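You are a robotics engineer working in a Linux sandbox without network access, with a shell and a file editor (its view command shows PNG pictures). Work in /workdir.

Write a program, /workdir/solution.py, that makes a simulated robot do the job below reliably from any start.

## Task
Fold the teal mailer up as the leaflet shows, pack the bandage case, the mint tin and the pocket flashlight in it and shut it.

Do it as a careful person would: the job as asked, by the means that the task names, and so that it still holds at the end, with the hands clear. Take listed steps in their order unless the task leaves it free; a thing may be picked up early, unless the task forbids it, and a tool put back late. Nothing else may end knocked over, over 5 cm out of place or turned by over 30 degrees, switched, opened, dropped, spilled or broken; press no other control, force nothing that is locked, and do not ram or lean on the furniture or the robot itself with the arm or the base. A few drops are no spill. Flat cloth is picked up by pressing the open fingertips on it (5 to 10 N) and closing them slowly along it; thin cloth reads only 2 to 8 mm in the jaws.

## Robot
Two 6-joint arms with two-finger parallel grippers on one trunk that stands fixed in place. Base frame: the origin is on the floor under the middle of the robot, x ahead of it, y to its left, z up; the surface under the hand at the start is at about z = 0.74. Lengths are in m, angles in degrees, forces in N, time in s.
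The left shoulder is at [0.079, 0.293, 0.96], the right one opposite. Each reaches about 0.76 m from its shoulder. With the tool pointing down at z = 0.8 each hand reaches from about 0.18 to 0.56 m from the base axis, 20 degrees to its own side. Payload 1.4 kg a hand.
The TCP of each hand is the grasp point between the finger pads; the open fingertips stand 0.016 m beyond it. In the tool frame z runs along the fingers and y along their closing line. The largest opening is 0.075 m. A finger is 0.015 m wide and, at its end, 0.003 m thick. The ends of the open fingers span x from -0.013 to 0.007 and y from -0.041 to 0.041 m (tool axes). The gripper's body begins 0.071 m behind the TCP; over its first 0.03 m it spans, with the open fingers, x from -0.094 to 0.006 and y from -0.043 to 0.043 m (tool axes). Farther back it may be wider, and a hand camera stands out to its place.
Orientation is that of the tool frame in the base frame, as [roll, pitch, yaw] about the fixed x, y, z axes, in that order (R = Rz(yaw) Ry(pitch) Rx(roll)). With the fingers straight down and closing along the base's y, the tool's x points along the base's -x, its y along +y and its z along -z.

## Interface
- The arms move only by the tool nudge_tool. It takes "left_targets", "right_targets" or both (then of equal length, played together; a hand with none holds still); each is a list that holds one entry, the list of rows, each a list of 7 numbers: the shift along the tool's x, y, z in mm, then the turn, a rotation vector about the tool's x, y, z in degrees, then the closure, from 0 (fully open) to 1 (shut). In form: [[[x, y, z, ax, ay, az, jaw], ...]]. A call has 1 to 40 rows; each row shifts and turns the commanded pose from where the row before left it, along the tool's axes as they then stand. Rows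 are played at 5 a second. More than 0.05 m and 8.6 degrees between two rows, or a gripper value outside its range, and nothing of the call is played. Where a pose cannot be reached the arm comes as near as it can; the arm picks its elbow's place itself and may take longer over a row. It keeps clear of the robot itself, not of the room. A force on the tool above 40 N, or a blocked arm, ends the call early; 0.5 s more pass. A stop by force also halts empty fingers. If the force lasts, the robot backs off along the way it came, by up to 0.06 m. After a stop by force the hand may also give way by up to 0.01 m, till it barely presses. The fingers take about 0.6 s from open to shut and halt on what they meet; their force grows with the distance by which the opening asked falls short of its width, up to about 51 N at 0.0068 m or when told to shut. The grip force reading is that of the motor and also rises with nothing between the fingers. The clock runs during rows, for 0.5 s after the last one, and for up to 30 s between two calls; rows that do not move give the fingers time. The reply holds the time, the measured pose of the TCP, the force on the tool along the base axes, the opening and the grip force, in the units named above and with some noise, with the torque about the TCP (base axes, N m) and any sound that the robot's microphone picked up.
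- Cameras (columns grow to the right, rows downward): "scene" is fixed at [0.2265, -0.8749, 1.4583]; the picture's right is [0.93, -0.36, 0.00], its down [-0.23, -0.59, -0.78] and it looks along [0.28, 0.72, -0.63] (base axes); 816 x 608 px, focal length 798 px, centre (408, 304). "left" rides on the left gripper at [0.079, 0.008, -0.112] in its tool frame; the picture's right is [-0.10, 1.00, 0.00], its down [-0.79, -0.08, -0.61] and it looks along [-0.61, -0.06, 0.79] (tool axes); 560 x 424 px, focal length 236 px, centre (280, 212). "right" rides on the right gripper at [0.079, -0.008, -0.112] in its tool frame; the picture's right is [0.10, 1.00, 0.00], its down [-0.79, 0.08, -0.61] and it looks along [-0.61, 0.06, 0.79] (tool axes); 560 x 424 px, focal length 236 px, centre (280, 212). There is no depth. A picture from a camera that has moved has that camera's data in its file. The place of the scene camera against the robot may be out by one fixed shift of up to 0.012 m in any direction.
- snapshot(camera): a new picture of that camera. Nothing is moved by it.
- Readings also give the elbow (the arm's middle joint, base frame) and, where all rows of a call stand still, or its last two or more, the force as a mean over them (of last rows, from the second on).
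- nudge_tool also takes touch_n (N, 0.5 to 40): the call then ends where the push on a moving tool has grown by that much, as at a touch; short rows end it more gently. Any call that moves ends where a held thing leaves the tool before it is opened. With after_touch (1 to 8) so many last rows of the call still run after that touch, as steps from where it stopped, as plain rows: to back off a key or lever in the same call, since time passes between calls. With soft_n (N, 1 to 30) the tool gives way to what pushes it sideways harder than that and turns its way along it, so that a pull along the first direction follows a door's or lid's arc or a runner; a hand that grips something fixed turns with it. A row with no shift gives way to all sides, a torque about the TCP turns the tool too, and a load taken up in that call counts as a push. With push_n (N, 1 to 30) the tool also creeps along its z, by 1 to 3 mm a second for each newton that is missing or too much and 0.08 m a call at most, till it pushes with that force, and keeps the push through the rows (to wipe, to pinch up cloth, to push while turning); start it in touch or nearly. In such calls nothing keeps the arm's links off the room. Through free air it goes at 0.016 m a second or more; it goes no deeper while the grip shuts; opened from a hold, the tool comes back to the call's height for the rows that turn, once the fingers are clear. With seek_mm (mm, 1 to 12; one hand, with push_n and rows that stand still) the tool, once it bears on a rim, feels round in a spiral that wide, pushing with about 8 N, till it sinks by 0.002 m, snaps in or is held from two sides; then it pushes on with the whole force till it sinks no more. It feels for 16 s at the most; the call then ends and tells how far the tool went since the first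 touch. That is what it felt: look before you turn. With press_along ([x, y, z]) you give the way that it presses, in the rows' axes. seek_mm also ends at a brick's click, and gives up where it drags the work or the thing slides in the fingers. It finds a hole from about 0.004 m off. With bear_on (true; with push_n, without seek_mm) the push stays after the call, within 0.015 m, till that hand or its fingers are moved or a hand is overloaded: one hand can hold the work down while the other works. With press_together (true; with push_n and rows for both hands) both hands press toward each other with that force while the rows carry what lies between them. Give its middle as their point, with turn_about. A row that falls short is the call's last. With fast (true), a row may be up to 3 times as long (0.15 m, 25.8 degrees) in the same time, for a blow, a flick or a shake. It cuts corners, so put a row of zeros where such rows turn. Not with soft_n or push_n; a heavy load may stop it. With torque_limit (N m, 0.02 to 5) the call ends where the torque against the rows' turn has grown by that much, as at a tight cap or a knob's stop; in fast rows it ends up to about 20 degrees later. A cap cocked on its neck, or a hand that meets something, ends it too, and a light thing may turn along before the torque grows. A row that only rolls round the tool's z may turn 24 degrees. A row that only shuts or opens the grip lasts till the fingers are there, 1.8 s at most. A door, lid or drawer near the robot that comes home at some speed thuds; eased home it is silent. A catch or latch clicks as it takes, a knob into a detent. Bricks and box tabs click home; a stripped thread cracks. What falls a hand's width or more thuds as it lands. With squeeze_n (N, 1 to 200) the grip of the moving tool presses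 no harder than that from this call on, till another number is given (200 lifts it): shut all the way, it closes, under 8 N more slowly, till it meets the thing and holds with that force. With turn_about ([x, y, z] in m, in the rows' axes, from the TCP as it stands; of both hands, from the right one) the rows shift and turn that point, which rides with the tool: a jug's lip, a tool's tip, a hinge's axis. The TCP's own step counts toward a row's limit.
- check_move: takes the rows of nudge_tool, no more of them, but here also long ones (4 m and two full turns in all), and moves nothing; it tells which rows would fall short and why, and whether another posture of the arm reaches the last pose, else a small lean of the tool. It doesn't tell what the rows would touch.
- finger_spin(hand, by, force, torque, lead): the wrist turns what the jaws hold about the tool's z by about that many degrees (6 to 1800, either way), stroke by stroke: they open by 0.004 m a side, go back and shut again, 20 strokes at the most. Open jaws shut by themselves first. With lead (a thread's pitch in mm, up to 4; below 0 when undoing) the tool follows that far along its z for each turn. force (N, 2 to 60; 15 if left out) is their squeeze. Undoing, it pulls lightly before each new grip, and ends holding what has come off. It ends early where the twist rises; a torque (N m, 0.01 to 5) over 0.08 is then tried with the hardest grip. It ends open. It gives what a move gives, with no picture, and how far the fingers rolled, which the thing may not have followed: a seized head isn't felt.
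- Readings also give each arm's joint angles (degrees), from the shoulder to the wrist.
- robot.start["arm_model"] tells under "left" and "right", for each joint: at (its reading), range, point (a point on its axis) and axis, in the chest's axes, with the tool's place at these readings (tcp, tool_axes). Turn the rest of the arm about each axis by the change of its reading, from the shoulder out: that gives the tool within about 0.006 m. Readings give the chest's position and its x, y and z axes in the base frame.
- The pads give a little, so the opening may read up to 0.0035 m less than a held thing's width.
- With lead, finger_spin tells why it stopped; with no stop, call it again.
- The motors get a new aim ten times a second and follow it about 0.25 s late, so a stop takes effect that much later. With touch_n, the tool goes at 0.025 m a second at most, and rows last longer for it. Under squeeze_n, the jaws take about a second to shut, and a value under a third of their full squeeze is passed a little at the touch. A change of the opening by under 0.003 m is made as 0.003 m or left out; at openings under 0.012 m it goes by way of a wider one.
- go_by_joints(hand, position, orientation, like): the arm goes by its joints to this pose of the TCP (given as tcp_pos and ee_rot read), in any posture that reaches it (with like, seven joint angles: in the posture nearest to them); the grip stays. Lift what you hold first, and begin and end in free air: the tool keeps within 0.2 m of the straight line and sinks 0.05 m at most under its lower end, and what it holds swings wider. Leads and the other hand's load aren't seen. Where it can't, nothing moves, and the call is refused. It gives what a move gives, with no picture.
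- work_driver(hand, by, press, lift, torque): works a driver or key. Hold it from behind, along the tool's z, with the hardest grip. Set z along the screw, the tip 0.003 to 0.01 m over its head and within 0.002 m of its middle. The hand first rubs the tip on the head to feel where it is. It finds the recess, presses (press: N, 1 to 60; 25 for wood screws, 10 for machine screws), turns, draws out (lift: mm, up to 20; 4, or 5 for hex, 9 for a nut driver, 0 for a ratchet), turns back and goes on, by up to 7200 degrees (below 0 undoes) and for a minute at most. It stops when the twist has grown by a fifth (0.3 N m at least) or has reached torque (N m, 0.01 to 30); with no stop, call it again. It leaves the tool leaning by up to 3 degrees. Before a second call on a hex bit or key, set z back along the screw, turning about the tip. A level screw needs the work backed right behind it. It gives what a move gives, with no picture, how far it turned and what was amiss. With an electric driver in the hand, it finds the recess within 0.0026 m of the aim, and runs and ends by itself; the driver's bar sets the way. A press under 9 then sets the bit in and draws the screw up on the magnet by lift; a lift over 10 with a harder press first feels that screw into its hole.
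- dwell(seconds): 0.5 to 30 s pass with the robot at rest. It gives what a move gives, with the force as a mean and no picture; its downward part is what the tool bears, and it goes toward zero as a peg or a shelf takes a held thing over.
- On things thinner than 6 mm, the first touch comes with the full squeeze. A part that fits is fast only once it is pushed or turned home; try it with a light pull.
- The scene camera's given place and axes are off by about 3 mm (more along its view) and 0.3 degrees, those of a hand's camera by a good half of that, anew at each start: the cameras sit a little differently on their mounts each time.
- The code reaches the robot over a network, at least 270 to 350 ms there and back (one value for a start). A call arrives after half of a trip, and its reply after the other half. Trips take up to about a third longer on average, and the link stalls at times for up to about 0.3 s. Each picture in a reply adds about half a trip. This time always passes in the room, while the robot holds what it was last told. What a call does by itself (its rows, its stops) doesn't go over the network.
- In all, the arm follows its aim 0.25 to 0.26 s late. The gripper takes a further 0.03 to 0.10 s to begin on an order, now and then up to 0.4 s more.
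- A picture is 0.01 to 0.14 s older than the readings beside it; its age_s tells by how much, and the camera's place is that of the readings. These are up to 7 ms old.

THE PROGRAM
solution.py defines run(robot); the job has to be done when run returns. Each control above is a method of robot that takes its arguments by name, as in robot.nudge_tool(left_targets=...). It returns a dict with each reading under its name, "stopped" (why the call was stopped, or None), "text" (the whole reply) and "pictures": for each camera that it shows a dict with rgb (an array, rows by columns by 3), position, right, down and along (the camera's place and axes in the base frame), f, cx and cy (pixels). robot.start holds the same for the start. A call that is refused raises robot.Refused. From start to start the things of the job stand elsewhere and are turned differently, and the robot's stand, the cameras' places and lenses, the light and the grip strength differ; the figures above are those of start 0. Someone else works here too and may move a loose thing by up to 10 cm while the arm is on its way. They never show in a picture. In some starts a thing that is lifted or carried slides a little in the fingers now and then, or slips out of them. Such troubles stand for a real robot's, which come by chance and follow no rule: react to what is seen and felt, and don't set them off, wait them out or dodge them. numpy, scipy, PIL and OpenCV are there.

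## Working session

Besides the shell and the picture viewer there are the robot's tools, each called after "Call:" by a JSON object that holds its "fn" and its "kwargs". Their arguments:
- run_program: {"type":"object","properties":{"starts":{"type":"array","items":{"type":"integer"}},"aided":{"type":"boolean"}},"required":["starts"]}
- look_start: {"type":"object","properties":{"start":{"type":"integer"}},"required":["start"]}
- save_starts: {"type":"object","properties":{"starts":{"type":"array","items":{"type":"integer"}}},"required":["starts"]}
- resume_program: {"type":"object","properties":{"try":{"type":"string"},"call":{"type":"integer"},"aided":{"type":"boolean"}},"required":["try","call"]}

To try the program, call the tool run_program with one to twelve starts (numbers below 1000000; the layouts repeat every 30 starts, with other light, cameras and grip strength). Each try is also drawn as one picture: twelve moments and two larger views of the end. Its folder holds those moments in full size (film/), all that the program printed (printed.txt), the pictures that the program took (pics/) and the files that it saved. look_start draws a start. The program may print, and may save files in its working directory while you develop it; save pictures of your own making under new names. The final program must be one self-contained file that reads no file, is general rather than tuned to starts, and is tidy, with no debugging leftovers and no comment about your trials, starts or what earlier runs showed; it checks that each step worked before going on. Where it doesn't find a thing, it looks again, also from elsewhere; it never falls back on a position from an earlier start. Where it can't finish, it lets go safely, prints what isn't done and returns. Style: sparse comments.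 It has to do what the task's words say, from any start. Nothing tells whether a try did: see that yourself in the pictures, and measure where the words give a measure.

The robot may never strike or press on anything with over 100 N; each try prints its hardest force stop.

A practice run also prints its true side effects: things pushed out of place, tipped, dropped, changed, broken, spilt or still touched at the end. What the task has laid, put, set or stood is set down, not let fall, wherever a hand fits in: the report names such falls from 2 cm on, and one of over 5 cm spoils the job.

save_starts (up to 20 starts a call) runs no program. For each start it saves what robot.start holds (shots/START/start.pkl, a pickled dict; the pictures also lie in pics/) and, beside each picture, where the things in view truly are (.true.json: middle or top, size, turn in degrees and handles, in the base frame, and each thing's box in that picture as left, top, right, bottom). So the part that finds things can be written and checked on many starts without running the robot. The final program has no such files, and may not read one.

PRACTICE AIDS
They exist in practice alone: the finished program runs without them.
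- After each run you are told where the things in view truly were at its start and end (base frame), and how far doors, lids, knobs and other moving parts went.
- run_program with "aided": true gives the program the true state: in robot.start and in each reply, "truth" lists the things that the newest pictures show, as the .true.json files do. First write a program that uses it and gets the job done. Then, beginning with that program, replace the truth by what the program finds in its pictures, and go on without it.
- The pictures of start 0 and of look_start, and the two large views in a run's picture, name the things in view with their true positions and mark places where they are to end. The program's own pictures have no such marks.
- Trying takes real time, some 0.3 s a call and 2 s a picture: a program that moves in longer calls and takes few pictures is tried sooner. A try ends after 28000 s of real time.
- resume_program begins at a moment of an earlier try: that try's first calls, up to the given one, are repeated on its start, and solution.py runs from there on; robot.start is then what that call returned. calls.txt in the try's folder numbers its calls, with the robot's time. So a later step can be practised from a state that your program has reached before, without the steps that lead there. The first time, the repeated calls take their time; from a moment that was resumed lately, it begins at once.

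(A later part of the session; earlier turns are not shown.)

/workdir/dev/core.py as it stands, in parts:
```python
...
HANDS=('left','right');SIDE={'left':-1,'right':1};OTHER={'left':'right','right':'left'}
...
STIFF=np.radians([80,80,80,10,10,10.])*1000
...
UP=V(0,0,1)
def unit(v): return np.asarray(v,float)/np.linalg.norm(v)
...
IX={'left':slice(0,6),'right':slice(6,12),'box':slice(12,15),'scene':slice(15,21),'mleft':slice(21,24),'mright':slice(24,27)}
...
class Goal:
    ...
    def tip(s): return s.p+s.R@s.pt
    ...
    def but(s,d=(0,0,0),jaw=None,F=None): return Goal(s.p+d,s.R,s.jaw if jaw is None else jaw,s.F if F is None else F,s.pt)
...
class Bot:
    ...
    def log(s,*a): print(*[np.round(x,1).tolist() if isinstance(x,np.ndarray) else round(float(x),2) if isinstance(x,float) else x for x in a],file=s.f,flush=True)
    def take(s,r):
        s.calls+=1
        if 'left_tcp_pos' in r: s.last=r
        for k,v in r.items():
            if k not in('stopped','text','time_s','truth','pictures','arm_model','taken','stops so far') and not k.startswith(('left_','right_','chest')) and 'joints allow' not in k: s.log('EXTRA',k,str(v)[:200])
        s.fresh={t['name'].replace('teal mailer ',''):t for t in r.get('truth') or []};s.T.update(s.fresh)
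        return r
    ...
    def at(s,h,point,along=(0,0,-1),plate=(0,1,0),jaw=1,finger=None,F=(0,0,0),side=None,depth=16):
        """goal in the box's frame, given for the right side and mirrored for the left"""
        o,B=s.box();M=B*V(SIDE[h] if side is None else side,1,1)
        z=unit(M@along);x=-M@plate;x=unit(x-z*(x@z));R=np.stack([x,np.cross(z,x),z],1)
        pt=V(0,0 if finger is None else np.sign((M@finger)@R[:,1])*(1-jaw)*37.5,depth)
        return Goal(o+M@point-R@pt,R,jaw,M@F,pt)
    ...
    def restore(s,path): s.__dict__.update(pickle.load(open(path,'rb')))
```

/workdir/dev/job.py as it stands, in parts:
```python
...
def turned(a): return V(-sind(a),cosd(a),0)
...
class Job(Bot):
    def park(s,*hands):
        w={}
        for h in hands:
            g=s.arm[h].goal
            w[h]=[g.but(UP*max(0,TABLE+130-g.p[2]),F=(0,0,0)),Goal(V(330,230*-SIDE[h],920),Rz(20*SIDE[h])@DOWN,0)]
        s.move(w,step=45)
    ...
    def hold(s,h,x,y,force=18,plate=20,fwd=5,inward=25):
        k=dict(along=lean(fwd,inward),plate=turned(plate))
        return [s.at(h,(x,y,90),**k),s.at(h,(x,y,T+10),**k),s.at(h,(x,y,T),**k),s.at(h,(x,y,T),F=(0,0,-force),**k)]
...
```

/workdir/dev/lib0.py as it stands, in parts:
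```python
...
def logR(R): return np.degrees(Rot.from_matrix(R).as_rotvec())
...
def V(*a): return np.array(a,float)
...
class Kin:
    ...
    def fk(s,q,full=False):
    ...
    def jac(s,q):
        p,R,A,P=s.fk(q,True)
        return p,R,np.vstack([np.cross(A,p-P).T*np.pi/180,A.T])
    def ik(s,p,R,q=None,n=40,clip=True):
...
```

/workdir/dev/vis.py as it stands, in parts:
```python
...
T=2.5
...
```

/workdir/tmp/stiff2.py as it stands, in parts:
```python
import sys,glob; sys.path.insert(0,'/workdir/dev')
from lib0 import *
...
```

```bash
cd /workdir; cat dev/core.py
```

```text
import re, pickle
import numpy as np, cv2
from scipy.ndimage import map_coordinates
from scipy.spatial.transform import Rotation as Rot
from lib0 import rv,logR,Rx,Ry,Rz,V,Kin
from vis import MODEL,T,Cam,project,outline,search,place,frames,draw,truebox
HANDS=('left','right');SIDE={'left':-1,'right':1};OTHER={'left':'right','right':'left'}
TABLE=740.
STIFF=np.radians([80,80,80,10,10,10.])*1000
FRICTION=V(.28,.65,.55,.35,.42,.38)
UP=V(0,0,1)
def unit(v): return np.asarray(v,float)/np.linalg.norm(v)
def sind(a): return np.sin(np.radians(a))
def cosd(a): return np.cos(np.radians(a))
HINGES=[k for k in MODEL if k!='base']
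IX={'left':slice(0,6),'right':slice(6,12),'box':slice(12,15),'scene':slice(15,21),'mleft':slice(21,24),'mright':slice(24,27)}
IX.update({k:27+i for i,k in enumerate(HINGES)})
NX=27+len(HINGES)
class Goal:
    """true pose of the TCP, jaw closure, force put on the work, and the tool point that puts it"""
    def __init__(s,p,R,jaw,F=(0,0,0),pt=(0,0,16)): s.p=np.array(p,float);s.R=R;s.jaw=jaw;s.F=np.array(F,float);s.pt=np.array(pt,float)
    def tip(s): return s.p+s.R@s.pt
    def to(s,o,u):
        R=s.R@rv(logR(s.R.T@o.R)*u);pt=s.pt+(o.pt-s.pt)*u
        return Goal(s.tip()+(o.tip()-s.tip())*u-R@pt,R,s.jaw+(o.jaw-s.jaw)*u,s.F+(o.F-s.F)*u,pt)
    def but(s,d=(0,0,0),jaw=None,F=None): return Goal(s.p+d,s.R,s.jaw if jaw is None else jaw,s.F if F is None else F,s.pt)
class Arm: pass
class Short(Exception): pass
class Bot:
    def __init__(s,robot):
        s.r=robot;s.last=robot.start;s.calls=0;s.f=open('log.txt','a');s.T={};s.fresh={};s.npic=0
        s.take(robot.start);s.calls=0
        if 'arm_model' not in robot.start: return
        s.x=np.zeros(NX);sig=np.full(NX,.5)
        for h in HANDS: sig[IX[h]]=(1,1.5,2,2.5,1.5,2);sig[IX['m'+h]]=1.5
        sig[IX['box']]=(20,20,8);sig[IX['scene']]=(8,8,8,.3,.3,.3)
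        s.P=np.diag(sig**2);s.arm={}
        for h in HANDS:
            a=s.arm[h]=Arm();a.kin=Kin(robot.start['arm_model'][h]);s.resync(h,1-s.last[h+'_opening']/.075)
    def log(s,*a): print(*[np.round(x,1).tolist() if isinstance(x,np.ndarray) else round(float(x),2) if isinstance(x,float) else x for x in a],file=s.f,flush=True)
    def take(s,r):
        s.calls+=1
        if 'left_tcp_pos' in r: s.last=r
        for k,v in r.items():
            if k not in('stopped','text','time_s','truth','pictures','arm_model','taken','stops so far') and not k.startswith(('left_','right_','chest')) and 'joints allow' not in k: s.log('EXTRA',k,str(v)[:200])
        s.fresh={t['name'].replace('teal mailer ',''):t for t in r.get('truth') or []};s.T.update(s.fresh)
        return r
    def reading(s,h): return np.array(s.last[h+'_tcp_pos'])*1000,Rot.from_euler('xyz',s.last[h+'_ee_rot'],degrees=True).as_matrix()
    def q(s,h): return s.arm[h].kin.ik(*s.reading(h),np.array(s.last[h+'_joint angles'])[[0,1,3,4,5,6]],clip=False)[0]
    def true(s,h): return s.arm[h].kin.fk(s.q(h)+s.x[IX[h]])
    def force(s,h): return np.array(s.last.get(h+'_mean force',s.last[h+'_contact_force']))
    def opening(s,h): return s.last[h+'_opening']*1000
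    def box(s,x=None):
        b=(s.x if x is None else x)[IX['box']];return V(b[0],b[1],TABLE),Rz(b[2])
    def angles(s,x=None): return {k:(s.x if x is None else x)[IX[k]] for k in HINGES}
    def resync(s,h,jaw):
        a=s.arm[h];a.cmd=s.reading(h);a.q=s.q(h);a.fr=np.zeros(6);a.trim=np.zeros(6);a.goal=Goal(*s.true(h),jaw)
    def doubt(s,k,sig,val=None):
        i=np.atleast_1d(np.arange(NX)[IX[k]])
        if val is not None: s.x[i]=val;s.P[i,:]=0;s.P[:,i]=0
        s.P[i,i]+=np.asarray(sig,float)**2
    def tipat(s,h):
        o,B=s.box();p,R=s.true(h);return B.T@(p+R@s.arm[h].goal.pt-o)
    def at(s,h,point,along=(0,0,-1),plate=(0,1,0),jaw=1,finger=None,F=(0,0,0),side=None,depth=16):
        """goal in the box's frame, given for the right side and mirrored for the left"""
        o,B=s.box();M=B*V(SIDE[h] if side is None else side,1,1)
        z=unit(M@along);x=-M@plate;x=unit(x-z*(x@z));R=np.stack([x,np.cross(z,x),z],1)
        pt=V(0,0 if finger is None else np.sign((M@finger)@R[:,1])*(1-jaw)*37.5,depth)
        return Goal(o+M@point-R@pt,R,jaw,M@F,pt)
    def move(s,ways,step=30,turn=7,hold=0,**kw):
        n=max(map(len,ways.values()));path={h:[] for h in ways};cur={h:s.arm[h].goal for h in ways}
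        for i in range(n):
            nxt={h:w[min(i,len(w)-1)] for h,w in ways.items()}
            m=max(max(np.linalg.norm(nxt[h].p-cur[h].p)/step,np.linalg.norm(logR(cur[h].R.T@nxt[h].R))/turn,np.linalg.norm(nxt[h].F-cur[h].F)/4,abs(nxt[h].jaw-cur[h].jaw)*3) for h in ways)
            m=max(1,int(np.ceil(m-1e-6)))
            for h in ways: path[h]+=[cur[h].to(nxt[h],k/m) for k in range(1,m+1)]
            cur=nxt
        plan={}
        for h in ways:
            a=s.arm[h];q,fr,trim=a.q,a.fr,a.trim;plan[h]=[(a.cmd,q,fr,trim,a.goal)]
            for g in path[h]:
                qt,e=a.kin.ik(g.p,g.R,q+s.x[IX[h]],clip=False);qn=qt-s.x[IX[h]]
                fr=np.clip(fr+(qn-q)/.25,-1,1);trim=trim*np.exp(-np.abs(qn-q).max()/15);q=qn
                J=a.kin.jac(qt)[2];tau=J[:3].T@g.F*180/np.pi+J[3:].T@np.cross(g.R@g.pt,g.F)
                qc=q+tau/STIFF+fr*FRICTION+trim
                lim=np.clip(qc,a.kin.lim[:,0]+1,a.kin.lim[:,1]-1)
                if e>3 or np.abs(lim-qc).max()>.01: s.log('LIMIT',h,e,qc,g.tip())
                plan[h].append((a.kin.fk(lim),q,fr,trim,g))
        rows={h:[] for h in ways};state={h:[] for h in ways}
        for i in range(1,len(plan[h])):
            m=max(max(np.linalg.norm(P[i][0][0]-P[i-1][0][0])/48,np.linalg.norm(logR(P[i-1][0][1].T@P[i][0][1]))/8.4) for P in plan.values());m=max(1,int(np.ceil(m)))
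            for h,P in plan.items():
                (p0,R0),(p1,R1)=P[i-1][0],P[i][0];w=logR(R0.T@R1)/m;R=R0
                for k in range(1,m+1):
                    rows[h].append([*map(float,R.T@(p1-p0)/m),*map(float,w),float(np.clip(P[i][4].jaw,0,1))]);R=R@rv(w)
                    state[h].append(((p0+(p1-p0)*k/m,R),)+P[i][1:])
        for h in ways: rows[h]+=[[0.]*6+rows[h][-1][6:]]*hold;state[h]+=state[h][-1:]*hold
        for i in range(0,len(rows[h]),40):
            r=s.take(s.r.nudge_tool(**{h+'_targets':[rows[h][i:i+40]] for h in ways},**kw))
            short={h:int(re.search(r'row (\d+)',str(v)).group(1)) for h in ways for k,v in r.items() if k.startswith(h+' hand out of reach')}
            last=i+min(short.values(),default=len(rows[h][i:i+40]))-1
            for h in ways:
                a=s.arm[h];q0=a.q;a.cmd,a.q,a.fr,a.trim,a.goal=state[h][last]
                if r['stopped'] or h in short: s.resync(h,a.goal.jaw)
                s.doubt(h,.05+.25*np.minimum(np.abs(a.q-q0)/10,1))
            if r['stopped'] or short: s.log('STOP',r['stopped']);return False
        return True
    def settle(s,*hands,tol=1.,n=2):
        for i in range(n):
            todo={}
            for h in hands:
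                a=s.arm[h];p,R=s.true(h);g=a.goal
                if np.linalg.norm(p+R@g.pt-g.tip())>tol:
                    a.trim=a.trim+np.clip(a.q-s.q(h),-.8,.8);todo[h]=[g]
            if not todo: break
            s.move(todo)
    def view(s,name):
        pic=s.take(s.r.snapshot(camera=name))['pictures'][name];return s.camera(name,pic)
    def camera(s,name,pic):
        c=Cam(pic);c.name=name
        if name in HANDS:
            c.q=s.q(name);p,R=s.arm[name].kin.fk(c.q);c.p=R.T@(c.p-p);c.R=R.T@c.R
        return c
    def campose(s,c,x=None):
        x=s.x if x is None else x
        if c.name=='scene': e=x[IX['scene']];return rv(e[3:])@c.R,c.p+e[:3]
        p,R=s.arm[c.name].kin.fk(c.q+x[IX[c.name]]);return R@c.R,p+R@(c.p+x[IX['m'+c.name]])
    def inbox(s,c,x=None):
        R,p=s.campose(c,x);o,B=s.box(x);return B.T@R,B.T@(p-o)
    def look(s,*names,radii=(16,10,6,4,3,3),tag=None):
        cams=[s.view(n) if isinstance(n,str) else n for n in names];x=s.x.copy();H0=np.linalg.inv(s.P)
        for r in radii:
            E=[];Js=[];stat=[]
            for c in cams:
                K,X,U,N,_=outline(c,*s.inbox(c,x),s.angles(x))
                if not len(U): continue
                d,g=search(c,U,N,r);K,X,U,N=K[g],X[g],(U+d[:,None]*N)[g],N[g];stat.append((int(g.sum()),len(g)))
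                def res(x): return ((project(c,*s.inbox(c,x),place(K,X,s.angles(x)))[0]-U)*N).sum(1)
                e=res(x);J=np.zeros((len(e),NX))
                for k in ['box',c.name]+['m'+c.name]*(c.name in HANDS)+HINGES:
                    for i in np.atleast_1d(np.arange(NX)[IX[k]]): y=x.copy();y[i]+=.02;J[:,i]=(res(y)-e)/.02
                E.append(e);Js.append(J)
            e=np.concatenate(E);J=np.vstack(Js);dx=np.zeros(NX)
            for sc in (r/2,r/4,r/5):
                w=1/(1+((e+J@dx)/sc)**2)**2/max(1.2,r/2.5)**2
                H=J.T@(J*w[:,None])+H0;dx=-np.linalg.solve(H,J.T@(w*e)+H0@(x-s.x))
            x+=dx
        s.x=x;s.P=np.linalg.inv(H)
        if tag:
            s.npic+=1;cv2.imwrite(f'v{s.calls:03d}_{tag}.png',np.hstack([cv2.resize(draw(c,*s.inbox(c),s.angles(),1),None,fx=424/c.h,fy=424/c.h) for c in cams])[...,::-1])
            s.log('look',tag,stat,'med',float(np.median(abs(e+J@dx))),'box',s.x[IX['box']],' '.join(f'{k}={v:.0f}' for k,v in s.angles().items() if abs(v)>1.5))
        return cams
    def ang(s):
        ab=lambda n:''.join(w[0] for w in n.split()).upper()
        m=s.T.get('teal mailer')
        return f"| T{m['centre']} y{m['yaw']} t{m['tilt']} "+' '.join(f"{ab(n)}={t['now']:.0f}" for n,t in sorted(s.fresh.items()) if 'now' in t and abs(t['now'])>.5) if m else ''
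    def check(s,name):
        d={k:v for k,v in s.__dict__.items() if k not in('r','f','last')}
        pickle.dump(d,open(f'ck_{name}.pkl','wb'));s.log('CHECKPOINT',name,s.calls)
    def restore(s,path): s.__dict__.update(pickle.load(open(path,'rb')))
```

```bash
cd /workdir; cat dev/job.py; cat dev/vis.py
```

```text
from core import *
def lean(fwd=0,inward=0):
    """finger direction: tipped away from the robot and toward the box's middle"""
    return unit([-np.tan(np.radians(inward)),np.tan(np.radians(fwd)),-1])
def turned(a): return V(-sind(a),cosd(a),0)
DOWN=np.diag([-1.,1,-1])
class Job(Bot):
    def park(s,*hands):
        w={}
        for h in hands:
            g=s.arm[h].goal
            w[h]=[g.but(UP*max(0,TABLE+130-g.p[2]),F=(0,0,0)),Goal(V(330,230*-SIDE[h],920),Rz(20*SIDE[h])@DOWN,0)]
        s.move(w,step=45)
    def drag(s,target):
        for i in range(3):
            b=s.x[IX['box']].copy();d=target-b
            if np.abs(d[:2]).max()<8 and abs(d[2])<3: return
            def P(h,z,F=(0,0,0)): return s.at(h,(140,0,z),lean(0,10),turned(20),F=F)
            s.move({h:[P(h,80),P(h,20)] for h in HANDS},step=45)
            s.move({h:[P(h,T),P(h,T,-5*UP)] for h in HANDS},step=10)
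            w={h:[] for h in HANDS}
            for u in np.linspace(0,1,6):
                s.x[IX['box']]=b+d*u
                for h in HANDS: w[h].append(P(h,T,-5*UP))
            for h in HANDS:
                v=np.gradient([g.tip() for g in w[h]],axis=0)
                w[h]=[g.but(F=g.F+3.3*e/(np.linalg.norm(e)+.5)) for g,e in zip(w[h],v)]
            s.move(w,step=15,turn=4);s.log([s.tipat(h).round(1).tolist() for h in HANDS],[s.force(h).tolist() for h in HANDS])
            s.move({h:[P(h,T),P(h,20),P(h,70)] for h in HANDS},step=20)
            s.doubt('box',(8,8,3));s.look(*HANDS,radii=(30,20,12,8,5,3,3),tag='drag');s.log(s.ang())
    def hold(s,h,x,y,force=18,plate=20,fwd=5,inward=25):
        k=dict(along=lean(fwd,inward),plate=turned(plate))
        return [s.at(h,(x,y,90),**k),s.at(h,(x,y,T+10),**k),s.at(h,(x,y,T),**k),s.at(h,(x,y,T),F=(0,0,-force),**k)]
    def release(s,h,up=90):
        g=s.arm[h].goal.but(F=(0,0,0));return [g,g.but(UP*up)]
    def work(s,h,way,brace=.8,**kw):
        """one hand works while the other, pressing the card down, takes up its sideways push"""
        g=OTHER[h];held=s.arm[g].goal;hw=[];ww=[]
        for w in way:
            F=w.F*V(1,1,0);f=np.linalg.norm(F);line=unit((held.tip()-w.tip())*V(1,1,0))
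            if F@line>.75*f>0: F=F+.7*(line*f*f/(F@line)-F)
            ww.append(w.but(F=F+w.F*UP));hw.append(held.but(F=held.F*UP-F*brace))
        return s.move({h:ww,g:hw},**kw)
    def lift(s,h,hinge,out,L,plate,skew=(0,0,0),top=50,name='',stiff=1.2):
        hinge,out=V(*hinge,0),V(*out,0);push=4.5+1.3*stiff;mirror=V(SIDE[h],1,1)
        al=unit(-UP-out*.22+V(*skew));low=6*np.hypot(*skew[:2])*.8
        def P(r,z,F=(0,0,0)): return s.at(h,hinge+out*r+UP*(z+low),al,plate,0,out,F)
        def A(a): e=out*cosd(a)+UP*sind(a);return P((L-1)*cosd(a),(L-1)*sind(a),-e*push+(UP*cosd(a)-out*sind(a))*stiff*min(a/12,1))
        def where(t): d=s.tipat(h)*mirror-hinge;s.log('  ',t,'r,z,side',V(d@out,d[2],np.cross(d,out)[2]),'F',s.box()[1].T@s.force(h),s.ang());return np.hypot(d@out,d[2])
        s.move({h:[P(L+8,80)]},step=45)
        for attempt in range(4):
            s.move({h:[P(L+6,12)]});s.look(h,tag=name)
            s.move({h:[P(L+4,4)]});s.settle(h)
            s.work(h,[P(L+3,0),P(L+3,0,-UP*3),P(L+3,0,-UP*3),P(L,0,-UP*3-out*push)],step=4,hold=2)
            ok=where('push')>L-12
            if ok:
                s.work(h,[P(L,0,-UP*1.5-out*push)]+[A(a) for a in (0,2,4,6,9,12,16,21,27,34,42,top)],step=50);ok=where('lift')>L-14
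            s.work(h,[s.arm[h].goal.but(F=(0,0,0)),P(L+12,L*sind(top)*ok*.7+10)]);s.doubt('box',(1.5,1.5,.7))
            if ok: return True
    def sweep(s,h,hinge,out,L,plate,skew=(0,0,0),stiff=1.2,debug=None):
        hinge,out=V(*hinge,0),V(*out,0);r=L-19
        def P(r,z,t,F=(0,0,0)): return s.at(h,hinge+out*r+UP*z,unit(-UP-out*t+V(*skew)),plate,.45,out,F)
        def E(u): return P((L-14)*(1-u),6+(r-6)*u,.45,-out*stiff*(1.6-.1*u)+UP*stiff*(1-u)*.7*(u>0))
        def A(a,f=1): return P(r*cosd(a),r*sind(a)+(a-90)/90*2*T,.45-.3*(a-90)/90,f*stiff*(.75+a/120)*(UP*cosd(a)-out*sind(a)))
        s.move({h:[P(L+10,L*.6,.45),P(L+8,6,.45)]})
        w=[E(u) for u in (0,.25,.5,.75,1)]+[A(a) for a in (105,120,135,150,165,178)]+[A(180,1+4/(2.25*stiff))]
        if debug:
            for g in w:
                s.work(h,[g],step=15,hold=2);a=s.fresh[debug]['now'];F=-s.box()[1].T@s.force(h);d=s.tipat(h)-hinge;e=out*cosd(a)+UP*sind(a);n=UP*cosd(a)-out*sind(a)
                s.log('a',a,'tip r,n',V(d@e,d@n),'F r,t',V(F@e,F@n),s.ang()[:32])
        else: s.work(h,w,step=15,hold=2)
        s.log('  flat',s.tipat(h),s.ang())
        s.work(h,[A(a,f) for a,f in ((170,.7),(155,.5),(135,.3),(115,.1),(95,0))]+[P(12,r,.45),P(25,L+25,.45)],step=25);s.doubt('box',(1.5,1.5,.7));s.log('  free',s.ang())
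    def front(s):
        k=dict(plate=turned(90),skew=(-.45,0,0),stiff=3.5)
        s.move({'left':s.hold('left',20,5,22,plate=80,inward=32)})
        s.lift('right',(25,-61.5),(0,-1),70.5,name='front',**k)
        s.move({'left':s.release('left',15)+s.hold('left',45,30,22,plate=80,inward=35)[1:]})
        s.doubt('front',10,18);s.look('right',tag='front')
        s.sweep('right',(45,-61.5),(0,-1),70.5,debug='front wall',**k);s.doubt('front',5,90)
        s.move({'left':s.release('left')})
    def back_ear(s,h):
        g=OTHER[h];n='bear'+h[0].upper()
        s.move({g:s.hold(g,45,35,15)})
        k=dict(plate=turned(0),skew=(0,.15,0))
        s.lift(h,(99.8,90),(1,0),58.2,name=n,**k)
        s.sweep(h,(99.8,95),(1,0),58.2,**k);s.doubt(n,5,92)
        s.move({g:s.release(g)})
import numpy as np, cv2
from lib0 import *
from scipy.ndimage import map_coordinates
T=2.5
def _arc(cx,cy,r,a0,a1,n=5): return [(cx+r*np.cos(a),cy+r*np.sin(a)) for a in np.radians(np.linspace(a0,a1,n))]
def _model():
    M={'base':(None,None,None,[(-103.2,-61.5),(103.2,-61.5),(103.2,61.5),(-103.2,61.5)]),
       'front':('base',(0,-61.5),(0,-1),[(-99.8,-61.5),(-99.8,-132)]+_arc(0,-132,10,180,0,7)+[(99.8,-132),(99.8,-61.5)]),
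       'back':('base',(0,61.5),(0,1),[(-99.8,61.5),(99.8,61.5),(99.8,132.6),(-99.8,132.6)]),
       'lid':('back',(0,132.6),(0,1),[(-92.2,132.6),(92.2,132.6),(92.2,252),(-92.2,252)]),
       'tuck':('lid',(0,252),(0,1),[(-88,252),(88,252)]+_arc(68,296,20,0,90)+_arc(-68,296,20,90,180))}
    for s,n in((1,'R'),(-1,'L')):
        def add(k,par,x,pts,my=1):
            pts=[(s*a,my*b) for a,b in pts]
            M[k+n]=(par if par in M and par+n not in M else par+n,(s*x,0),(s,0),pts if s*my>0 else pts[::-1])
        ear=[(99.8,64.5),(158,64.5),(158,115),(137,129),(99.8,129)]
        add('fear','front',99.8,ear,-1);add('bear','back',99.8,ear)
        add('outer','base',103.2,[(103.2,-61.5),(174.3,-61.5),(174.3,61.5),(103.2,61.5)])
        add('top','outer',174.3,[(174.3,-61.5),(181.1,-61.5),(181.1,61.5),(174.3,61.5)])
        add('inner','top',181.1,[(181.1,-58.5),(251,-56),(251,56),(181.1,58.5)])
        add('wing','lid',92.2,[(92.2+w,132.6+a) for a,w in((3,0),(4,10),(12,27),(30,46),(53,62),(90,63),(111,0))])
    return M
MODEL=_model()
def frames(ang):
    F={}
    for k,(par,h,o,_) in MODEL.items():
        if par is None: F[k]=(np.eye(3),np.zeros(3));continue
        R,t=F[par];a=ang.get(k,0)
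        if a:
            Q=rv(V(o[1],-o[0],0)*a);c=V(*h,T/2);F[k]=(R@Q,t+R@(c-Q@c))
        else: F[k]=(R,t)
    return F
def _samples():
    S={}
    for k,m in MODEL.items():
        P=np.array(m[3],float);pts=[];tan=[]
        for a,b in zip(P,np.roll(P,-1,0)):
            L=np.linalg.norm(b-a);n=max(1,int(round(L/6)))
            for u in (np.arange(n)+.5)/n: pts.append(a+(b-a)*u);tan.append((b-a)/L)
        S[k]=(np.array(pts),np.array(tan))
    return S
SAMP=_samples()
class Cam:
    def __init__(s,pic):
        s.rgb=np.asarray(pic['rgb']);s.f=pic['f'];s.c=V(pic['cx'],pic['cy'])-.5
        s.p=np.array(pic['position'])*1000
        s.R=Rot.from_matrix(np.stack([pic['right'],pic['down'],pic['along']],1)).as_matrix()
        im=s.rgb.astype(np.float32);r,g,b=im[...,0],im[...,1],im[...,2]
        s.lum=im.mean(2)
        s.teal=(np.minimum(g,b*1.12)-r)/(g+b+20)*2
        s.chroma=(g+b)/2-r
        s.h,s.w=s.lum.shape
def project(c,R,p,X):
    Y=(X-p)@R;z=np.maximum(Y[...,2:],1e-3)
    return Y[...,:2]/z*c.f+c.c,Y[...,2]
def clip(Y,z0=15):
    out=[]
    for a,b in zip(Y,np.roll(Y,-1,0)):
        if a[2]>=z0: out.append(a)
        if (a[2]>=z0)!=(b[2]>=z0): out.append(a+(b-a)*(z0-a[2])/(b[2]-a[2]))
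    return np.array(out)
def outline(c,R,p,ang):
    """R,p: camera in box frame. -> panel names, flat points, image points, image normals"""
    F=frames(ang);mask=np.zeros((c.h*2,c.w*2),np.uint8);out=[]
    for k,m in MODEL.items():
        Q,t=F[k];z=T if (p-t)@Q[:,2]>T/2 else 0
        P=np.c_[np.array(m[3]),np.full(len(m[3]),z)]@Q.T+t
        Y=clip((P-p)@R)
        if len(Y)<3: continue
        uv=(Y[:,:2]/Y[:,2:]*c.f+c.c)*2+.5
        cv2.fillPoly(mask,[np.round(uv*8).astype(np.int32)],1,shift=3)
        pts,tan=SAMP[k];X=np.c_[pts,np.full(len(pts),z)];W=X@Q.T+t
        u,d=project(c,R,p,W);u2,_=project(c,R,p,W+np.c_[tan,0*tan[:,0]]@Q.T)
        e=u2-u;e/=np.linalg.norm(e,axis=1)[:,None]+1e-9
        n=np.c_[-e[:,1],e[:,0]]*(1 if z else -1)
        ok=(d>25)&(u[:,0]>3)&(u[:,0]<c.w-4)&(u[:,1]>3)&(u[:,1]<c.h-4)
        out.append((np.array([k]*ok.sum(),dtype='U8'),X[ok],u[ok],n[ok]))
    K,X,U,N=[np.concatenate(a) for a in zip(*out)]
    def at(v): 
        v=np.round(v*2+.5).astype(int);return mask[np.clip(v[:,1],0,c.h*2-1),np.clip(v[:,0],0,c.w*2-1)]
    ok=(at(U+1.5*N)==0)&(at(U+3*N)==0)
    return K[ok],X[ok],U[ok],N[ok],mask[::2,::2]
def search(c,U,N,r):
    s=np.arange(-r-3,r+3.01,.5 if r<8 else 1);ds=s[1]-s[0]
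    Q=U[:,None]+s[None,:,None]*N[:,None];co=[Q[...,1],Q[...,0]]
    te,ch,lu=[map_coordinates(a,co,order=1,mode='nearest') for a in(c.teal,c.chroma,c.lum)]
    k=int(3/ds);j=int(1/ds)
    g=ch[:,k-j:len(s)-k-j]-ch[:,k+j:len(s)-k+j]
    ok=(te[:,:-2*k]>.25)&(te[:,2*k:]<.17)&(lu[:,2*k:]>.65*lu[:,:-2*k])&(g>8)
    ok[:,1:]&=g[:,1:]>=g[:,:-1];ok[:,:-1]&=g[:,:-1]>=g[:,1:];ok[:,[0,-1]]=False
    ss=s[k:-k];cost=np.where(ok,np.abs(ss),1e9);i=cost.argmin(1);a=np.arange(len(U));good=ok[a,i]
    i=np.clip(i,1,len(ss)-2);y0,y1,y2=g[a,i-1],g[a,i],g[a,i+1]
    return ss[i]+ds*np.clip(.5*(y0-y2)/np.minimum(y0-2*y1+y2,-1e-6),-1,1),good
def place(K,X,ang):
    F=frames(ang);W=np.empty_like(X)
    for k in set(K): m=K==k;W[m]=X[m]@F[k][0].T+F[k][1]
    return W
def fit(views,x0,sig,radii=(30,20,12,8,5,3,3)):
    """views(x) -> [(cam,R,p,ang)] with the camera in the box frame"""
    x0=np.array(x0,float);x=x0.copy();sig=np.array(sig,float)
    for r in radii:
        obs=[]
        for c,R,p,ang in views(x):
            K,X,U,N,_=outline(c,R,p,ang)
            d,g=search(c,U,N,r) if len(U) else (np.zeros(0),np.zeros(0,bool))
            obs.append((K[g],X[g],U[g]+d[g,None]*N[g],N[g],len(g)))
        def res(x): return np.concatenate([((project(c,R,p,place(K,X,ang))[0]-U)*N).sum(1) for (c,R,p,ang),(K,X,U,N,_) in zip(views(x),obs)])
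        e=res(x);J=np.stack([(res(x+np.eye(len(x))[i]*.02)-e)/.02 for i in range(len(x))],1);dx=np.zeros(len(x))
        for sc in (r/2,r/4,r/5):
            w=1/(1+((e+J@dx)/sc)**2)**2/max(1,r/3)**2
            H=J.T@(J*w[:,None])+np.diag(1/sig**2)
            dx=-np.linalg.solve(H,J.T@(w*e)+(x-x0)/sig**2)
        x+=dx
    return x,np.linalg.inv(H),e+J@dx,obs
def draw(c,R,p,ang,sc=2):
    im=cv2.resize(c.rgb,None,fx=sc,fy=sc,interpolation=cv2.INTER_CUBIC)
    K,X,U,N,_=outline(c,R,p,ang)
    for u in U: cv2.circle(im,tuple(np.round(((u+.5)*sc-.5)*8).astype(int).tolist()),8,(255,0,0),-1,cv2.LINE_AA,3)
    return im
def truebox(Tr):
    m=Tr['teal mailer'];o=np.array(m['centre'])*1000*V(1,1,0)+V(0,0,740);a=m['yaw']
    if 'left inner wall' in Tr and 'right inner wall' in Tr:
        d=np.array(Tr['right inner wall']['centre'])-Tr['left inner wall']['centre'];a=np.degrees(np.arctan2(d[1],d[0]))
    return o,a
```

View /workdir/start0/pics/000_scene.png

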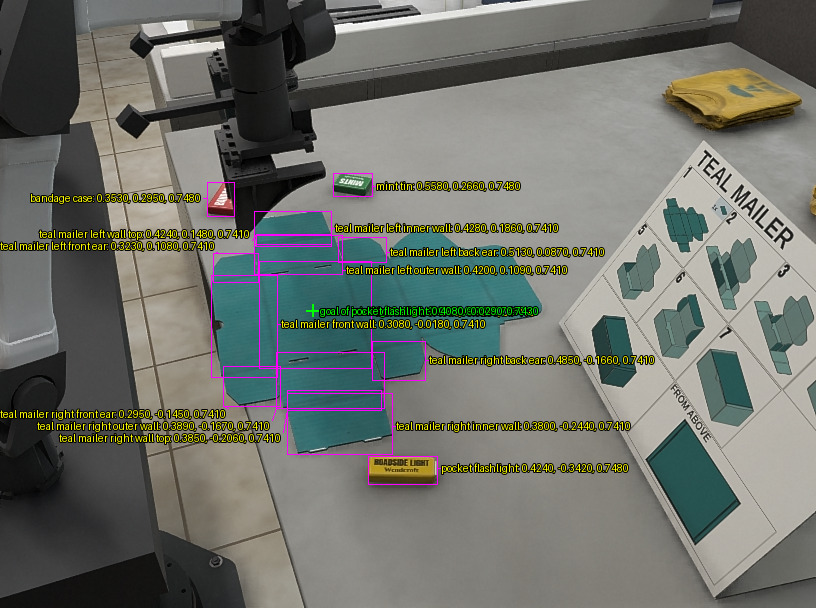

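```bash
cd /workdir; cat dev/lib0.py | head -60; cat runs/022_start30/log.txt | cut -c1-220; ls runs/022_start30; python -c "
import json;d=json.load(open('shots/0/pics/'+sorted(f for f in __import__('os').listdir('shots/0/pics') if 'scene.true' in f)[0]));print(json.dumps(d)[:5000])"
```

```text
import numpy as np, pickle, json
from scipy.spatial.transform import Rotation as Rot
def rv(v): return Rot.from_rotvec(np.radians(v)).as_matrix()
def logR(R): return np.degrees(Rot.from_matrix(R).as_rotvec())
def Rx(a): return rv([a,0,0])
def Ry(a): return rv([0,a,0])
def Rz(a): return rv([0,0,a])
def V(*a): return np.array(a,float)
DOWN=np.diag([-1.,1,-1])
def frame(z,y):
    z=z/np.linalg.norm(z); y=y-z*(y@z); y=y/np.linalg.norm(y); return np.stack([np.cross(y,z),y,z],1)
def tip(p,R,j=1,side=0): return (p-R@V(0,side*(1-j)*37.5,16),R,j)
class Kin:
    def __init__(s,m,chest=V(0,0,960)):
        k=[0,1,3,4,5,6]
        s.at=np.array(m['at'])[k]; s.ax=np.array(m['axis'])[k]; s.ax/=np.linalg.norm(s.ax,axis=1)[:,None]
        s.pt=np.array(m['point'])[k]*1000+chest; s.lim=np.array(m['range'])[k]
        s.p0=np.array(m['tcp'])*1000+chest
        s.R0=Rot.from_matrix(np.array(m['tool_axes']).T).as_matrix()
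    def fk(s,q,full=False):
        R=np.eye(3);t=np.zeros(3);A=[];P=[]
        for a,p,d in zip(s.ax,s.pt,np.radians(q-s.at)):
            A.append(R@a);P.append(R@p+t)
            K=np.array([[0,-a[2],a[1]],[a[2],0,-a[0]],[-a[1],a[0],0]])
            Q=np.eye(3)+np.sin(d)*K+(1-np.cos(d))*K@K
            t=t+R@(p-Q@p);R=R@Q
        p=R@s.p0+t
        if full: return p,R@s.R0,np.array(A),np.array(P)
        return p,R@s.R0
    def jac(s,q):
        p,R,A,P=s.fk(q,True)
        return p,R,np.vstack([np.cross(A,p-P).T*np.pi/180,A.T])
    def ik(s,p,R,q=None,n=40,clip=True):
        q=(s.at if q is None else q).copy()
        W=np.array([1,1,1,3,3,3.])
        for i in range(n):
            pp,RR,J=s.jac(q)
            e=np.r_[p-pp,logR(R@RR.T)]*W
            if np.abs(e).max()<.02: break
            J=J*W[:,None]
            d=np.linalg.solve(J.T@J+.02*np.eye(6),J.T@e)
            q=q+d*min(1,20/np.abs(d).max())
            if clip: q=np.clip(q,s.lim[:,0],s.lim[:,1])
        return q,np.linalg.norm(e)
class Bot:
    def __init__(s,robot,state=None):
        s.r=robot; s.last=robot.start; s.f=open('log.txt','a'); s.rec=[]
        s.model=robot.start.get('arm_model') or pickle.load(open('/workdir/shots/0/start.pkl','rb'))['arm_model']
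        s.kin={h:Kin(s.model[h]) for h in('left','right')}
        s.cmd={h:[*s.pose(h),1-s.last[h+'_opening']/.075] for h in('left','right')}
        s.T={}; s.take(robot.start)
    def log(s,*a):
        print(*[np.round(x,1).tolist() if isinstance(x,np.ndarray) else round(float(x),2) if isinstance(x,float) else x for x in a],file=s.f,flush=True)
    def take(s,r):
        if 'left_tcp_pos' in r: s.last=r
        for k,v in r.items():
            if k not in('stopped','text','time_s','truth','pictures','arm_model','taken') and not k.startswith(('left_','right_','chest')) and 'joints allow' not in k: s.log('EXTRA',k,str(v)[:250])
        s.fresh={t['name'].replace('teal mailer ',''):t for t in r.get('truth') or []}
        s.T.update(s.fresh)
        return r
look start [(264, 322), (262, 319), (255, 320)] med 0.25 box [410.2, -28.7, -96.0] 
[[-141.1, 1.3, 5.2], [134.5, 5.2, 0.3]] [[0.9, -2.5, 3.8], [-3.7, -1.8, 3.5]]
look drag [(200, 311), (213, 306)] med 0.29 box [420.1, -7.8, -92.0] 
| T[0.411, -0.006, 0.742] y-92.0 t0 
CHECKPOINT placed 6
look bearR [(128, 180)] med 0.26 box [418.3, -7.5, -92.2] 
   push r,z,side [55.6, -0.4, 1.4] F [7.2, 0.0, 2.6] | T[0.411, -0.006, 0.741] y-92.0 t0 
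   lift r,z,side [39.9, 40.6, 1.3] F [4.2, 3.6, 2.5] | T[0.411, -0.006, 0.741] y-92.0 t0 RBE=45
  flat [61.3, 89.4, 6.9] | T[0.411, -0.006, 0.741] y-92.0 t0 RBE=172
  free | T[0.411, -0.006, 0.741] y-92.0 t0 RBE=95
look bearL [(128, 179)] med 0.22 box [419.7, -8.5, -92.2] bearR=91
   push r,z,side [56.2, 0.5, 2.4] F [-7.3, -1.6, 4.2] | T[0.411, -0.006, 0.741] y-92.0 t0 RBE=95
   lift r,z,side [47.5, 32.0, 1.9] F [-7.4, 0.5, 1.4] | T[0.411, -0.006, 0.741] y-92.0 t0 LBE=33 RBE=95
  flat [-62.9, 91.1, 8.1] | T[0.411, -0.006, 0.741] y-92.0 t0 LBE=172 RBE=95
  free | T[0.411, -0.006, 0.741] y-92.0 t0 LBE=95 RBE=95
CHECKPOINT bears 34
look front [(102, 162)] med 0.21 box [420.0, -8.2, -92.4] bearR=91 bearL=90
EXTRA left hand out of reach, approached as far as the arm can row 7 (row 7: the arm would meet the other arm; short by 0.008 m and 2.0 degrees)
EXTRA right hand out of reach, approached as far as the arm can row 7 (row 7: the arm would meet the other arm; short by 0.022 m and 4.0 degrees)
STOP None
   push r,z,side [29.6, 10.1, -0.1] F [2.1, -6.7, 0.7] | T[0.411, -0.006, 0.741] y-92.0 t0 LBE=95 RBE=95
EXTRA right hand out of reach, approached as far as the arm can row 2 (row 2: the arm would meet the other arm; short by 0.024 m and 2.0 degrees)
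STOP None
EXTRA right hand out of reach, approached as far as the arm can row 1 (row 1: the arm would meet the other arm; short by 0.02 m and 2.0 degrees)
STOP None
look front [(105, 166)] med 0.25 box [420.8, -8.8, -92.7] bearR=91 bearL=90
EXTRA right hand out of reach, approached as far as the arm can row 1 (row 1: the arm would meet the other arm; short by 0.011 m and 1.0 degrees)
STOP None
EXTRA right hand out of reach, approached as far as the arm can row 1 (row 1: the arm would meet the other arm; short by 0.005 m and 1.0 degrees)
STOP None
   push r,z,side [32.1, 9.6, -0.6] F [2.2, -7.4, 1.8] | T[0.411, -0.006, 0.741] y-92.0 t0 LBE=95 RBE=95
EXTRA right hand out of reach, approached as far as the arm can row 2 (row 2: the arm would meet the other arm; short by 0.02 m and 1.0 degrees)
STOP None
EXTRA right hand out of reach, approached as far as the arm can row 1 (row 1: the arm would meet the other arm; short by 0.018 m and 1.0 degrees)
STOP None
look front [(105, 166)] med 0.2 box [420.6, -8.9, -92.6] bearR=91 bearL=90
EXTRA right hand out of reach, approached as far as the arm can row 1 (row 1: the arm would meet the other arm; short by 0.012 m and 1.0 degrees)
STOP None
EXTRA right hand out of reach, approached as far as the arm can row 1 (row 1: the arm would meet the other arm; short by 0.006 m and 1.0 degrees)
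STOP None
   push r,z,side [32.1, 9.4, -0.4] F [0.5, -5.9, 1.4] | T[0.412, -0.006, 0.741] y-92.0 t0 LBE=95 RBE=95
EXTRA right hand out of reach, approached as far as the arm can row 2 (row 2: the arm would meet the other arm; short by 0.021 m and 1.0 degrees)
STOP None
EXTRA right hand out of reach, approached as far as the arm can row 1 (row 1: the arm would meet the other arm; short by 0.018 m and 1.0 degrees)
STOP None
look front [(103, 167)] med 0.16 box [420.6, -8.8, -92.6] bearR=91 bearL=90
EXTRA right hand out of reach, approached as far as the arm can row 1 (row 1: the arm would meet the other arm; short by 0.011 m and 1.0 degrees)
STOP None
EXTRA right hand out of reach, approached as far as the arm can row 1 (row 1: the arm would meet the other arm; short by 0.005 m and 1.0 degrees)
STOP None
   push r,z,side [32.2, 9.4, -0.3] F [1.2, -6.2, 0.5] | T[0.412, -0.006, 0.741] y-92.0 t0 LBE=95 RBE=95
EXTRA right hand out of reach, approached as far as the arm can row 2 (row 2: the arm would meet the other arm; short by 0.021 m and 1.0 degrees)
STOP None
EXTRA stopped in row 11 (left hand) the arm was blocked (hand on something outside); the commanded pose is now the measured one
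STOP stopped in row 11 (left hand): the arm was blocked (hand on something outside); the commanded pose is now the measured one
look front [(105, 166)] med 0.22 box [419.1, -8.5, -92.4] bearR=91 bearL=90
a 1.2 tip r,n [24.6, 28.7] F r,t [-1.3, -1.6] | T[0.405, -0.008, 0.741] y-90.0
a 1.2 tip r,n [1.1, 52.6] F r,t [-0.6, 1.5] | T[0.404, -0.008, 0.741] y-90.0
a 1.2 tip r,n [-11.4, 63.1] F r,t [-0.6, 1.4] | T[0.403, -0.008, 0.741] y-90.0
a 1.2 tip r,n [-23.8, 73.9] F r,t [-0.4, 1.7] | T[0.403, -0.008, 0.741] y-90.0
a 1.2 tip r,n [-30.4, 72.1] F r,t [-0.8, 1.2] | T[0.402, -0.009, 0.741] y-90.0
a 1.2 tip r,n [-44.4, 67.7] F r,t [-2.1, -0.2] | T[0.402, -0.009, 0.741] y-90.0
a 1.2 tip r,n [-51.2, 53.9] F r,t [-2.2, 0.4] | T[0.402, -0.009, 0.741] y-90.0
a 1.2 tip r,n [-53.9, 38.3] F r,t [-2.5, -0.2] | T[0.402, -0.009, 0.741] y-90.0
a 1.2 tip r,n [-55.9, 24.3] F r,t [-2.8, -1.6] | T[0.402, -0.008, 0.741] y-90.0
a 1.1 tip r,n [-56.9, 20.6] F r,t [-4.0, -6.8] | T[0.403, -0.007, 0.741] y-90.0
a 1.1 tip r,n [-56.1, 16.7] F r,t [-4.5, -11.5] | T[0.405, -0.004, 0.741] y-90.0
a 1.1 tip r,n [-55.2, 14.2] F r,t [-2.7, -14.6] | T[0.405, -0.004, 0.741] y-90.0
  flat [41.3, -6.0, 13.2] | T[0.405, -0.004, 0.741] y-90.0 t0 FW=1 LBE=95 RBE=95
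  free | T[0.405, -0.004, 0.741] y-90.0 t0 FW=1 LBE=95 RBE=95
look end [(203, 377), (145, 371), (190, 367)] med 0.22 box [413.2, -2.9, -90.4] front=91 bearR=91 bearL=90
| T[0.405, -0.004, 0.741] y-90.0 t0 FW=1 LBE=95 RBE=95
CHECKPOINT front 79
calls.txt
ck_bears.pkl
ck_front.pkl
ck_placed.pkl
film
film.png
log.txt
pics
printed.txt
solution.py
v000_start.png
v006_drag.png
v010_bearR.png
v024_bearL.png
v038_front.png
v045_front.png
v050_front.png
v055_front.png
v060_front.png
v079_end.png
{"time_s": 0.0, "things": [{"name": "teal mailer", "centre": [0.404, -0.029, 0.741], "size": [0.206, 0.123, 0.003], "yaw": -96.0, "tilt": 0, "foot_top_z": [0.74, 0.743], "box": [259, 261, 371, 368]}, {"name": "bandage case", "centre": [0.353, 0.295, 0.748], "size": [0.085, 0.052, 0.016], "yaw": 60.0, "tilt": 0, "foot_top_z": [0.74, 0.756], "box": [207, 182, 234, 216]}, {"name": "teal mailer inside", "top": [0.408, -0.029, 0.743], "size": [0.162, 0.096], "yaw": -96.0}, {"name": "mint tin", "centre": [0.558, 0.266, 0.748], "size": [0.06, 0.042, 0.016], "yaw": 144.0, "tilt": 0, "foot_top_z": [0.74, 0.756], "box": [333, 173, 372, 196]}, {"name": "pocket flashlight", "centre": [0.424, -0.342, 0.748], "size": [0.076, 0.028, 0.016], "yaw": -22.0, "tilt": 0, "foot_top_z": [0.74, 0.756], "box": [368, 456, 437, 484]}, {"name": "teal mailer left front ear", "centre": [0.323, 0.108, 0.741], "handles": [[0.33, 0.13, 0.741]], "moves": "turns", "axis": [0.99, -0.11, 0.0], "pivot": [0.318, 0.081, 0.741], "now": -0.0, "shut_open": [90.0, 0.0], "box": [213, 253, 258, 282]}, {"name": "teal mailer left wall top", "centre": [0.424, 0.148, 0.741], "moves": "turns", "axis": [0.99, -0.11, 0.0], "pivot": [0.424, 0.144, 0.741], "now": 0.0, "shut_open": [90.0, 0.0], "box": [256, 234, 331, 246]}, {"name": "teal mailer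 left inner wall", "centre": [0.428, 0.186, 0.741], "handles": [[0.431, 0.213, 0.741]], "moves": "turns", "axis": [0.99, -0.11, 0.0], "pivot": [0.424, 0.151, 0.741], "now": 0.0, "shut_open": [90.0, 0.0], "box": [254, 211, 331, 244]}, {"name": "teal mailer left outer wall", "centre": [0.42, 0.109, 0.741], "moves": "turns", "axis": [0.99, -0.11, 0.0], "pivot": [0.416, 0.074, 0.741], "now": 0.0, "shut_open": [90.0, 0.0], "box": [254, 235, 342, 274]}, {"name": "teal mailer right front ear", "centre": [0.295, -0.145, 0.741], "handles": [[0.297, -0.167, 0.741]], "moves": "turns", "axis": [-0.99, 0.11, 0.0], "pivot": [0.296, -0.118, 0.741], "now": -0.0, "shut_open": [90.0, 0.0], "box": [223, 366, 280, 406]}, {"name": "teal mailer front wall", "centre": [0.308, -0.018, 0.741], "moves": "turns", "axis": [0.11, 0.99, 0.0], "pivot": [0.343, -0.022, 0.741], "now": 0.0, "shut_open": [90.0, 0.0], "box": [211, 275, 277, 377]}, {"name": "teal mailer right outer wall", "centre": [0.389, -0.167, 0.741], "moves": "turns", "axis": [-0.99, 0.11, 0.0], "pivot": [0.393, -0.132, 0.741], "now": 0.0, "shut_open": [90.0, 0.0], "box": [276, 352, 384, 408]}, {"name": "teal mailer right wall top", "centre": [0.385, -0.206, 0.741], "moves": "turns", "axis": [-0.99, 0.11, 0.0], "pivot": [0.385, -0.202, 0.741], "now": 0.0, "shut_open": [90.0, 0.0], "box": [287, 390, 381, 410]}, {"name": "teal mailer left back ear", "centre": [0.513, 0.087, 0.741], "handles": [[0.512, 0.109, 0.741]], "moves": "turns", "axis": [0.99, -0.11, 0.0], "pivot": [0.512, 0.059, 0.741], "now": 0.0, "shut_open": [90.0, 0.0], "box": [338, 237, 386, 262]}, {"name": "teal mailer right inner wall", "centre": [0.38, -0.244, 0.741], "handles": [[0.377, -0.271, 0.741]], "moves": "turns", "axis": [-0.99, 0.11, 0.0], "pivot": [0.384, -0.209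, 0.741], "now": 0.0, "shut_open": [90.0, 0.0], "box": [287, 393, 392, 454]}, {"name": "teal mailer right back ear", "centre": [0.485, -0.166, 0.741], "handles": [[0.479, -0.188, 0.741]], "moves": "turns", "axis": [-0.99, 0.11, 0.0], "pivot": [0.49, -0.139, 0.741], "now": 0.0, "shut_open": [90.0, 0.0], "box": [372, 341, 425, 380]}]}
```

```bash
cd /workdir; cat >> dev/core.py <<'E'
    def command(s,h,g):
        a=s.arm[h];qt,e=a.kin.ik(g.p,g.R,a.q+s.x[IX[h]],clip=False)
        J=a.kin.jac(qt)[2];tau=J[:3].T@g.F*180/np.pi+J[3:].T@np.cross(g.R@g.pt,g.F)
        return a.kin.fk(qt-s.x[IX[h]]+tau/STIFF)
    def probe(s,ways):
        kw={}
        for h,w in ways.items():
            p0,R0=s.arm[h].cmd;rows=[]
            for g in w:
                p,R=s.command(h,g);rows.append([*map(float,R0.T@(p-p0)),*map(float,logR(R0.T@R)),float(g.jaw)]);p0,R0=p,R
            kw[h+'_targets']=[rows]
        r=s.take(s.r.check_move(**kw));return r['text']
E
sed -i "s/if k not in('stopped','text','time_s'/if 'left_tcp_pos' in r and k not in('stopped','text','time_s'/" dev/core.py
cat > solution.py <<'E'
import sys; sys.path.insert(0,'/workdir/dev')
from job import *
def run(robot):
    s=Job(robot);s.restore('/workdir/runs/022_start30/ck_bears.pkl')
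    s.park(*HANDS)
    out=V(0,-1,0)
    for hx,hy,pl,inw,fwd in [(0,20,45,45,0),(0,20,80,45,0),(0,20,20,45,0),(-20,20,80,45,0),(-20,20,45,45,0),(0,20,-30,45,0),(0,20,120,45,0),(0,20,80,55,0)]:
      for lx,sk in [(20,.45),(20,.7),(40,.45)]:
        H=s.hold('left',-hx,hy,22,plate=pl,inward=inw,fwd=fwd)
        al=unit(-UP-out*.22+V(-sk,0,0))
        L0=s.at('right',(lx,-140,60),al,turned(90),0,out);L=s.at('right',(lx,-131,0),al,turned(90),0,out,V(0,9,-3))
        line=unit((H[-1].tip()-L.tip())*V(1,1,0))
        t=s.probe({'left':[H[0],H[-1],H[-1].but(F=H[-1].F-line*7)],'right':[L0,L0,L]})
        s.log((hx,hy,pl,inw),(lx,sk),re.sub(r'\s+',' ',t)[:260])
E
```

```text
(no output)
```

Call:
{"fn": "resume_program", "kwargs": {"try": "022_start30", "call": 34, "aided": true}}

```text
start 30: the program ran to its end; ended at 78 s after 25 calls; force stops 0; side effects: none; picture: runs/023_start30/film.png
truly, at the start (base frame, m): teal mailer middle [0.404, -0.029, 0.741], turned -96.0 degrees; bandage case middle [0.353, 0.296, 0.748], turned 60.0 degrees; teal mailer inside top [0.408, -0.029, 0.743], turned -96.0 degrees; mint tin middle [0.558, 0.266, 0.748], turned 144.0 degrees; pocket flashlight middle [0.424, -0.342, 0.748], turned -22.0 degrees; teal mailer left front ear middle [0.323, 0.108, 0.741], turned to -0.0 degrees (shut 90.0, open 0.0); teal mailer right front ear middle [0.295, -0.145, 0.741], turned to -0.0 degrees (shut 90.0, open 0.0); teal mailer front wall middle [0.308, -0.018, 0.741], turned to 0.0 degrees (shut 90.0, open 0.0); teal mailer right outer wall middle [0.389, -0.167, 0.741], turned to 0.0 degrees (shut 90.0, open 0.0); teal mailer left outer wall middle [0.42, 0.109, 0.741], turned to 0.0 degrees (shut 90.0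, open 0.0); teal mailer left wall top middle [0.424, 0.148, 0.741], turned to 0.0 degrees (shut 90.0, open 0.0); teal mailer right wall top middle [0.385, -0.206, 0.741], turned to 0.0 degrees (shut 90.0, open 0.0); teal mailer left inner wall middle [0.428, 0.186, 0.741], turned to 0.0 degrees (shut 90.0, open 0.0); teal mailer right inner wall middle [0.38, -0.244, 0.741], turned to 0.0 degrees (shut 90.0, open 0.0); teal mailer right back ear middle [0.485, -0.166, 0.741], turned to 0.0 degrees (shut 90.0, open 0.0); teal mailer back wall middle [0.501, -0.04, 0.741], turned to -0.0 degrees (shut 90.0, open 0.0)
truly, at the end (base frame, m): teal mailer middle [0.411, -0.006, 0.742], turned -92.0 degrees; bandage case middle [0.353, 0.296, 0.748], turned 60.0 degrees; teal mailer inside top [0.415, -0.006, 0.743], turned -92.0 degrees; mint tin middle [0.558, 0.266, 0.748], turned 144.0 degrees; pocket flashlight middle [0.424, -0.342, 0.748], turned -22.0 degrees; teal mailer right inner wall middle [0.404, -0.222, 0.742], turned to -0.0 degrees (shut 90.0, open 0.0); teal mailer right wall top middle [0.405, -0.184, 0.742], turned to 0.0 degrees (shut 90.0, open 0.0); teal mailer right front ear middle [0.311, -0.13, 0.742], turned to 0.0 degrees (shut 90.0, open 0.0); teal mailer left inner wall middle [0.419, 0.21, 0.742], turned to -0.0 degrees (shut 90.0, open 0.0); teal mailer left front ear middle [0.32, 0.125, 0.742], turned to 0.0 degrees (shut 90.0, open 0.0); teal mailer left wall top middle [0.418, 0.172, 0.742], turned to 0.1 degrees (shut 90.0, open 0.0); teal mailer right outer wall middle [0.407, -0.145, 0.742], turned to 0.0 degrees (shut 90.0, open 0.0); teal mailer left outer wall middle [0.416, 0.133, 0.742], turned to 0.0 degrees (shut 90.0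, open 0.0); teal mailer right back ear middle [0.504, -0.107, 0.769], turned to 94.9 degrees (shut 90.0, open 0.0); teal mailer left back ear middle [0.511, 0.088, 0.769], turned to 95.0 degrees (shut 90.0, open 0.0); teal mailer front wall middle [0.315, -0.003, 0.742], turned to 0.0 degrees (shut 90.0, open 0.0)
truly, parts that move: teal mailer left front ear turns from 90 (shut) to 0 (open) degrees: -0 at the start, -0 to -0 on the way, 0 at the end; teal mailer right front ear turns from 90 (shut) to 0 (open) degrees: -0 at the start, -0 to -0 on the way, 0 at the end; teal mailer front wall turns from 90 (shut) to 0 (open) degrees: 0 at the start, 0 to 0 on the way, 0 at the end; teal mailer right outer wall turns from 90 (shut) to 0 (open) degrees: 0 at the start, 0 to 0 on the way, 0 at the end; teal mailer left outer wall turns from 90 (shut) to 0 (open) degrees: 0 at the start, 0 to 0 on the way, 0 at the end; teal mailer left wall top turns from 90 (shut) to 0 (open) degrees: 0 at the start, 0 to 0.1 on the way, 0.1 at the end; teal mailer right wall top turns from 90 (shut) to 0 (open) degrees: 0 at the start, 0 to 0 on the way, 0 at the end; teal mailer left inner wall turns from 90 (shut) to 0 (open) degrees: 0 at the start, 0 to 0 on the way, -0 at the end
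```

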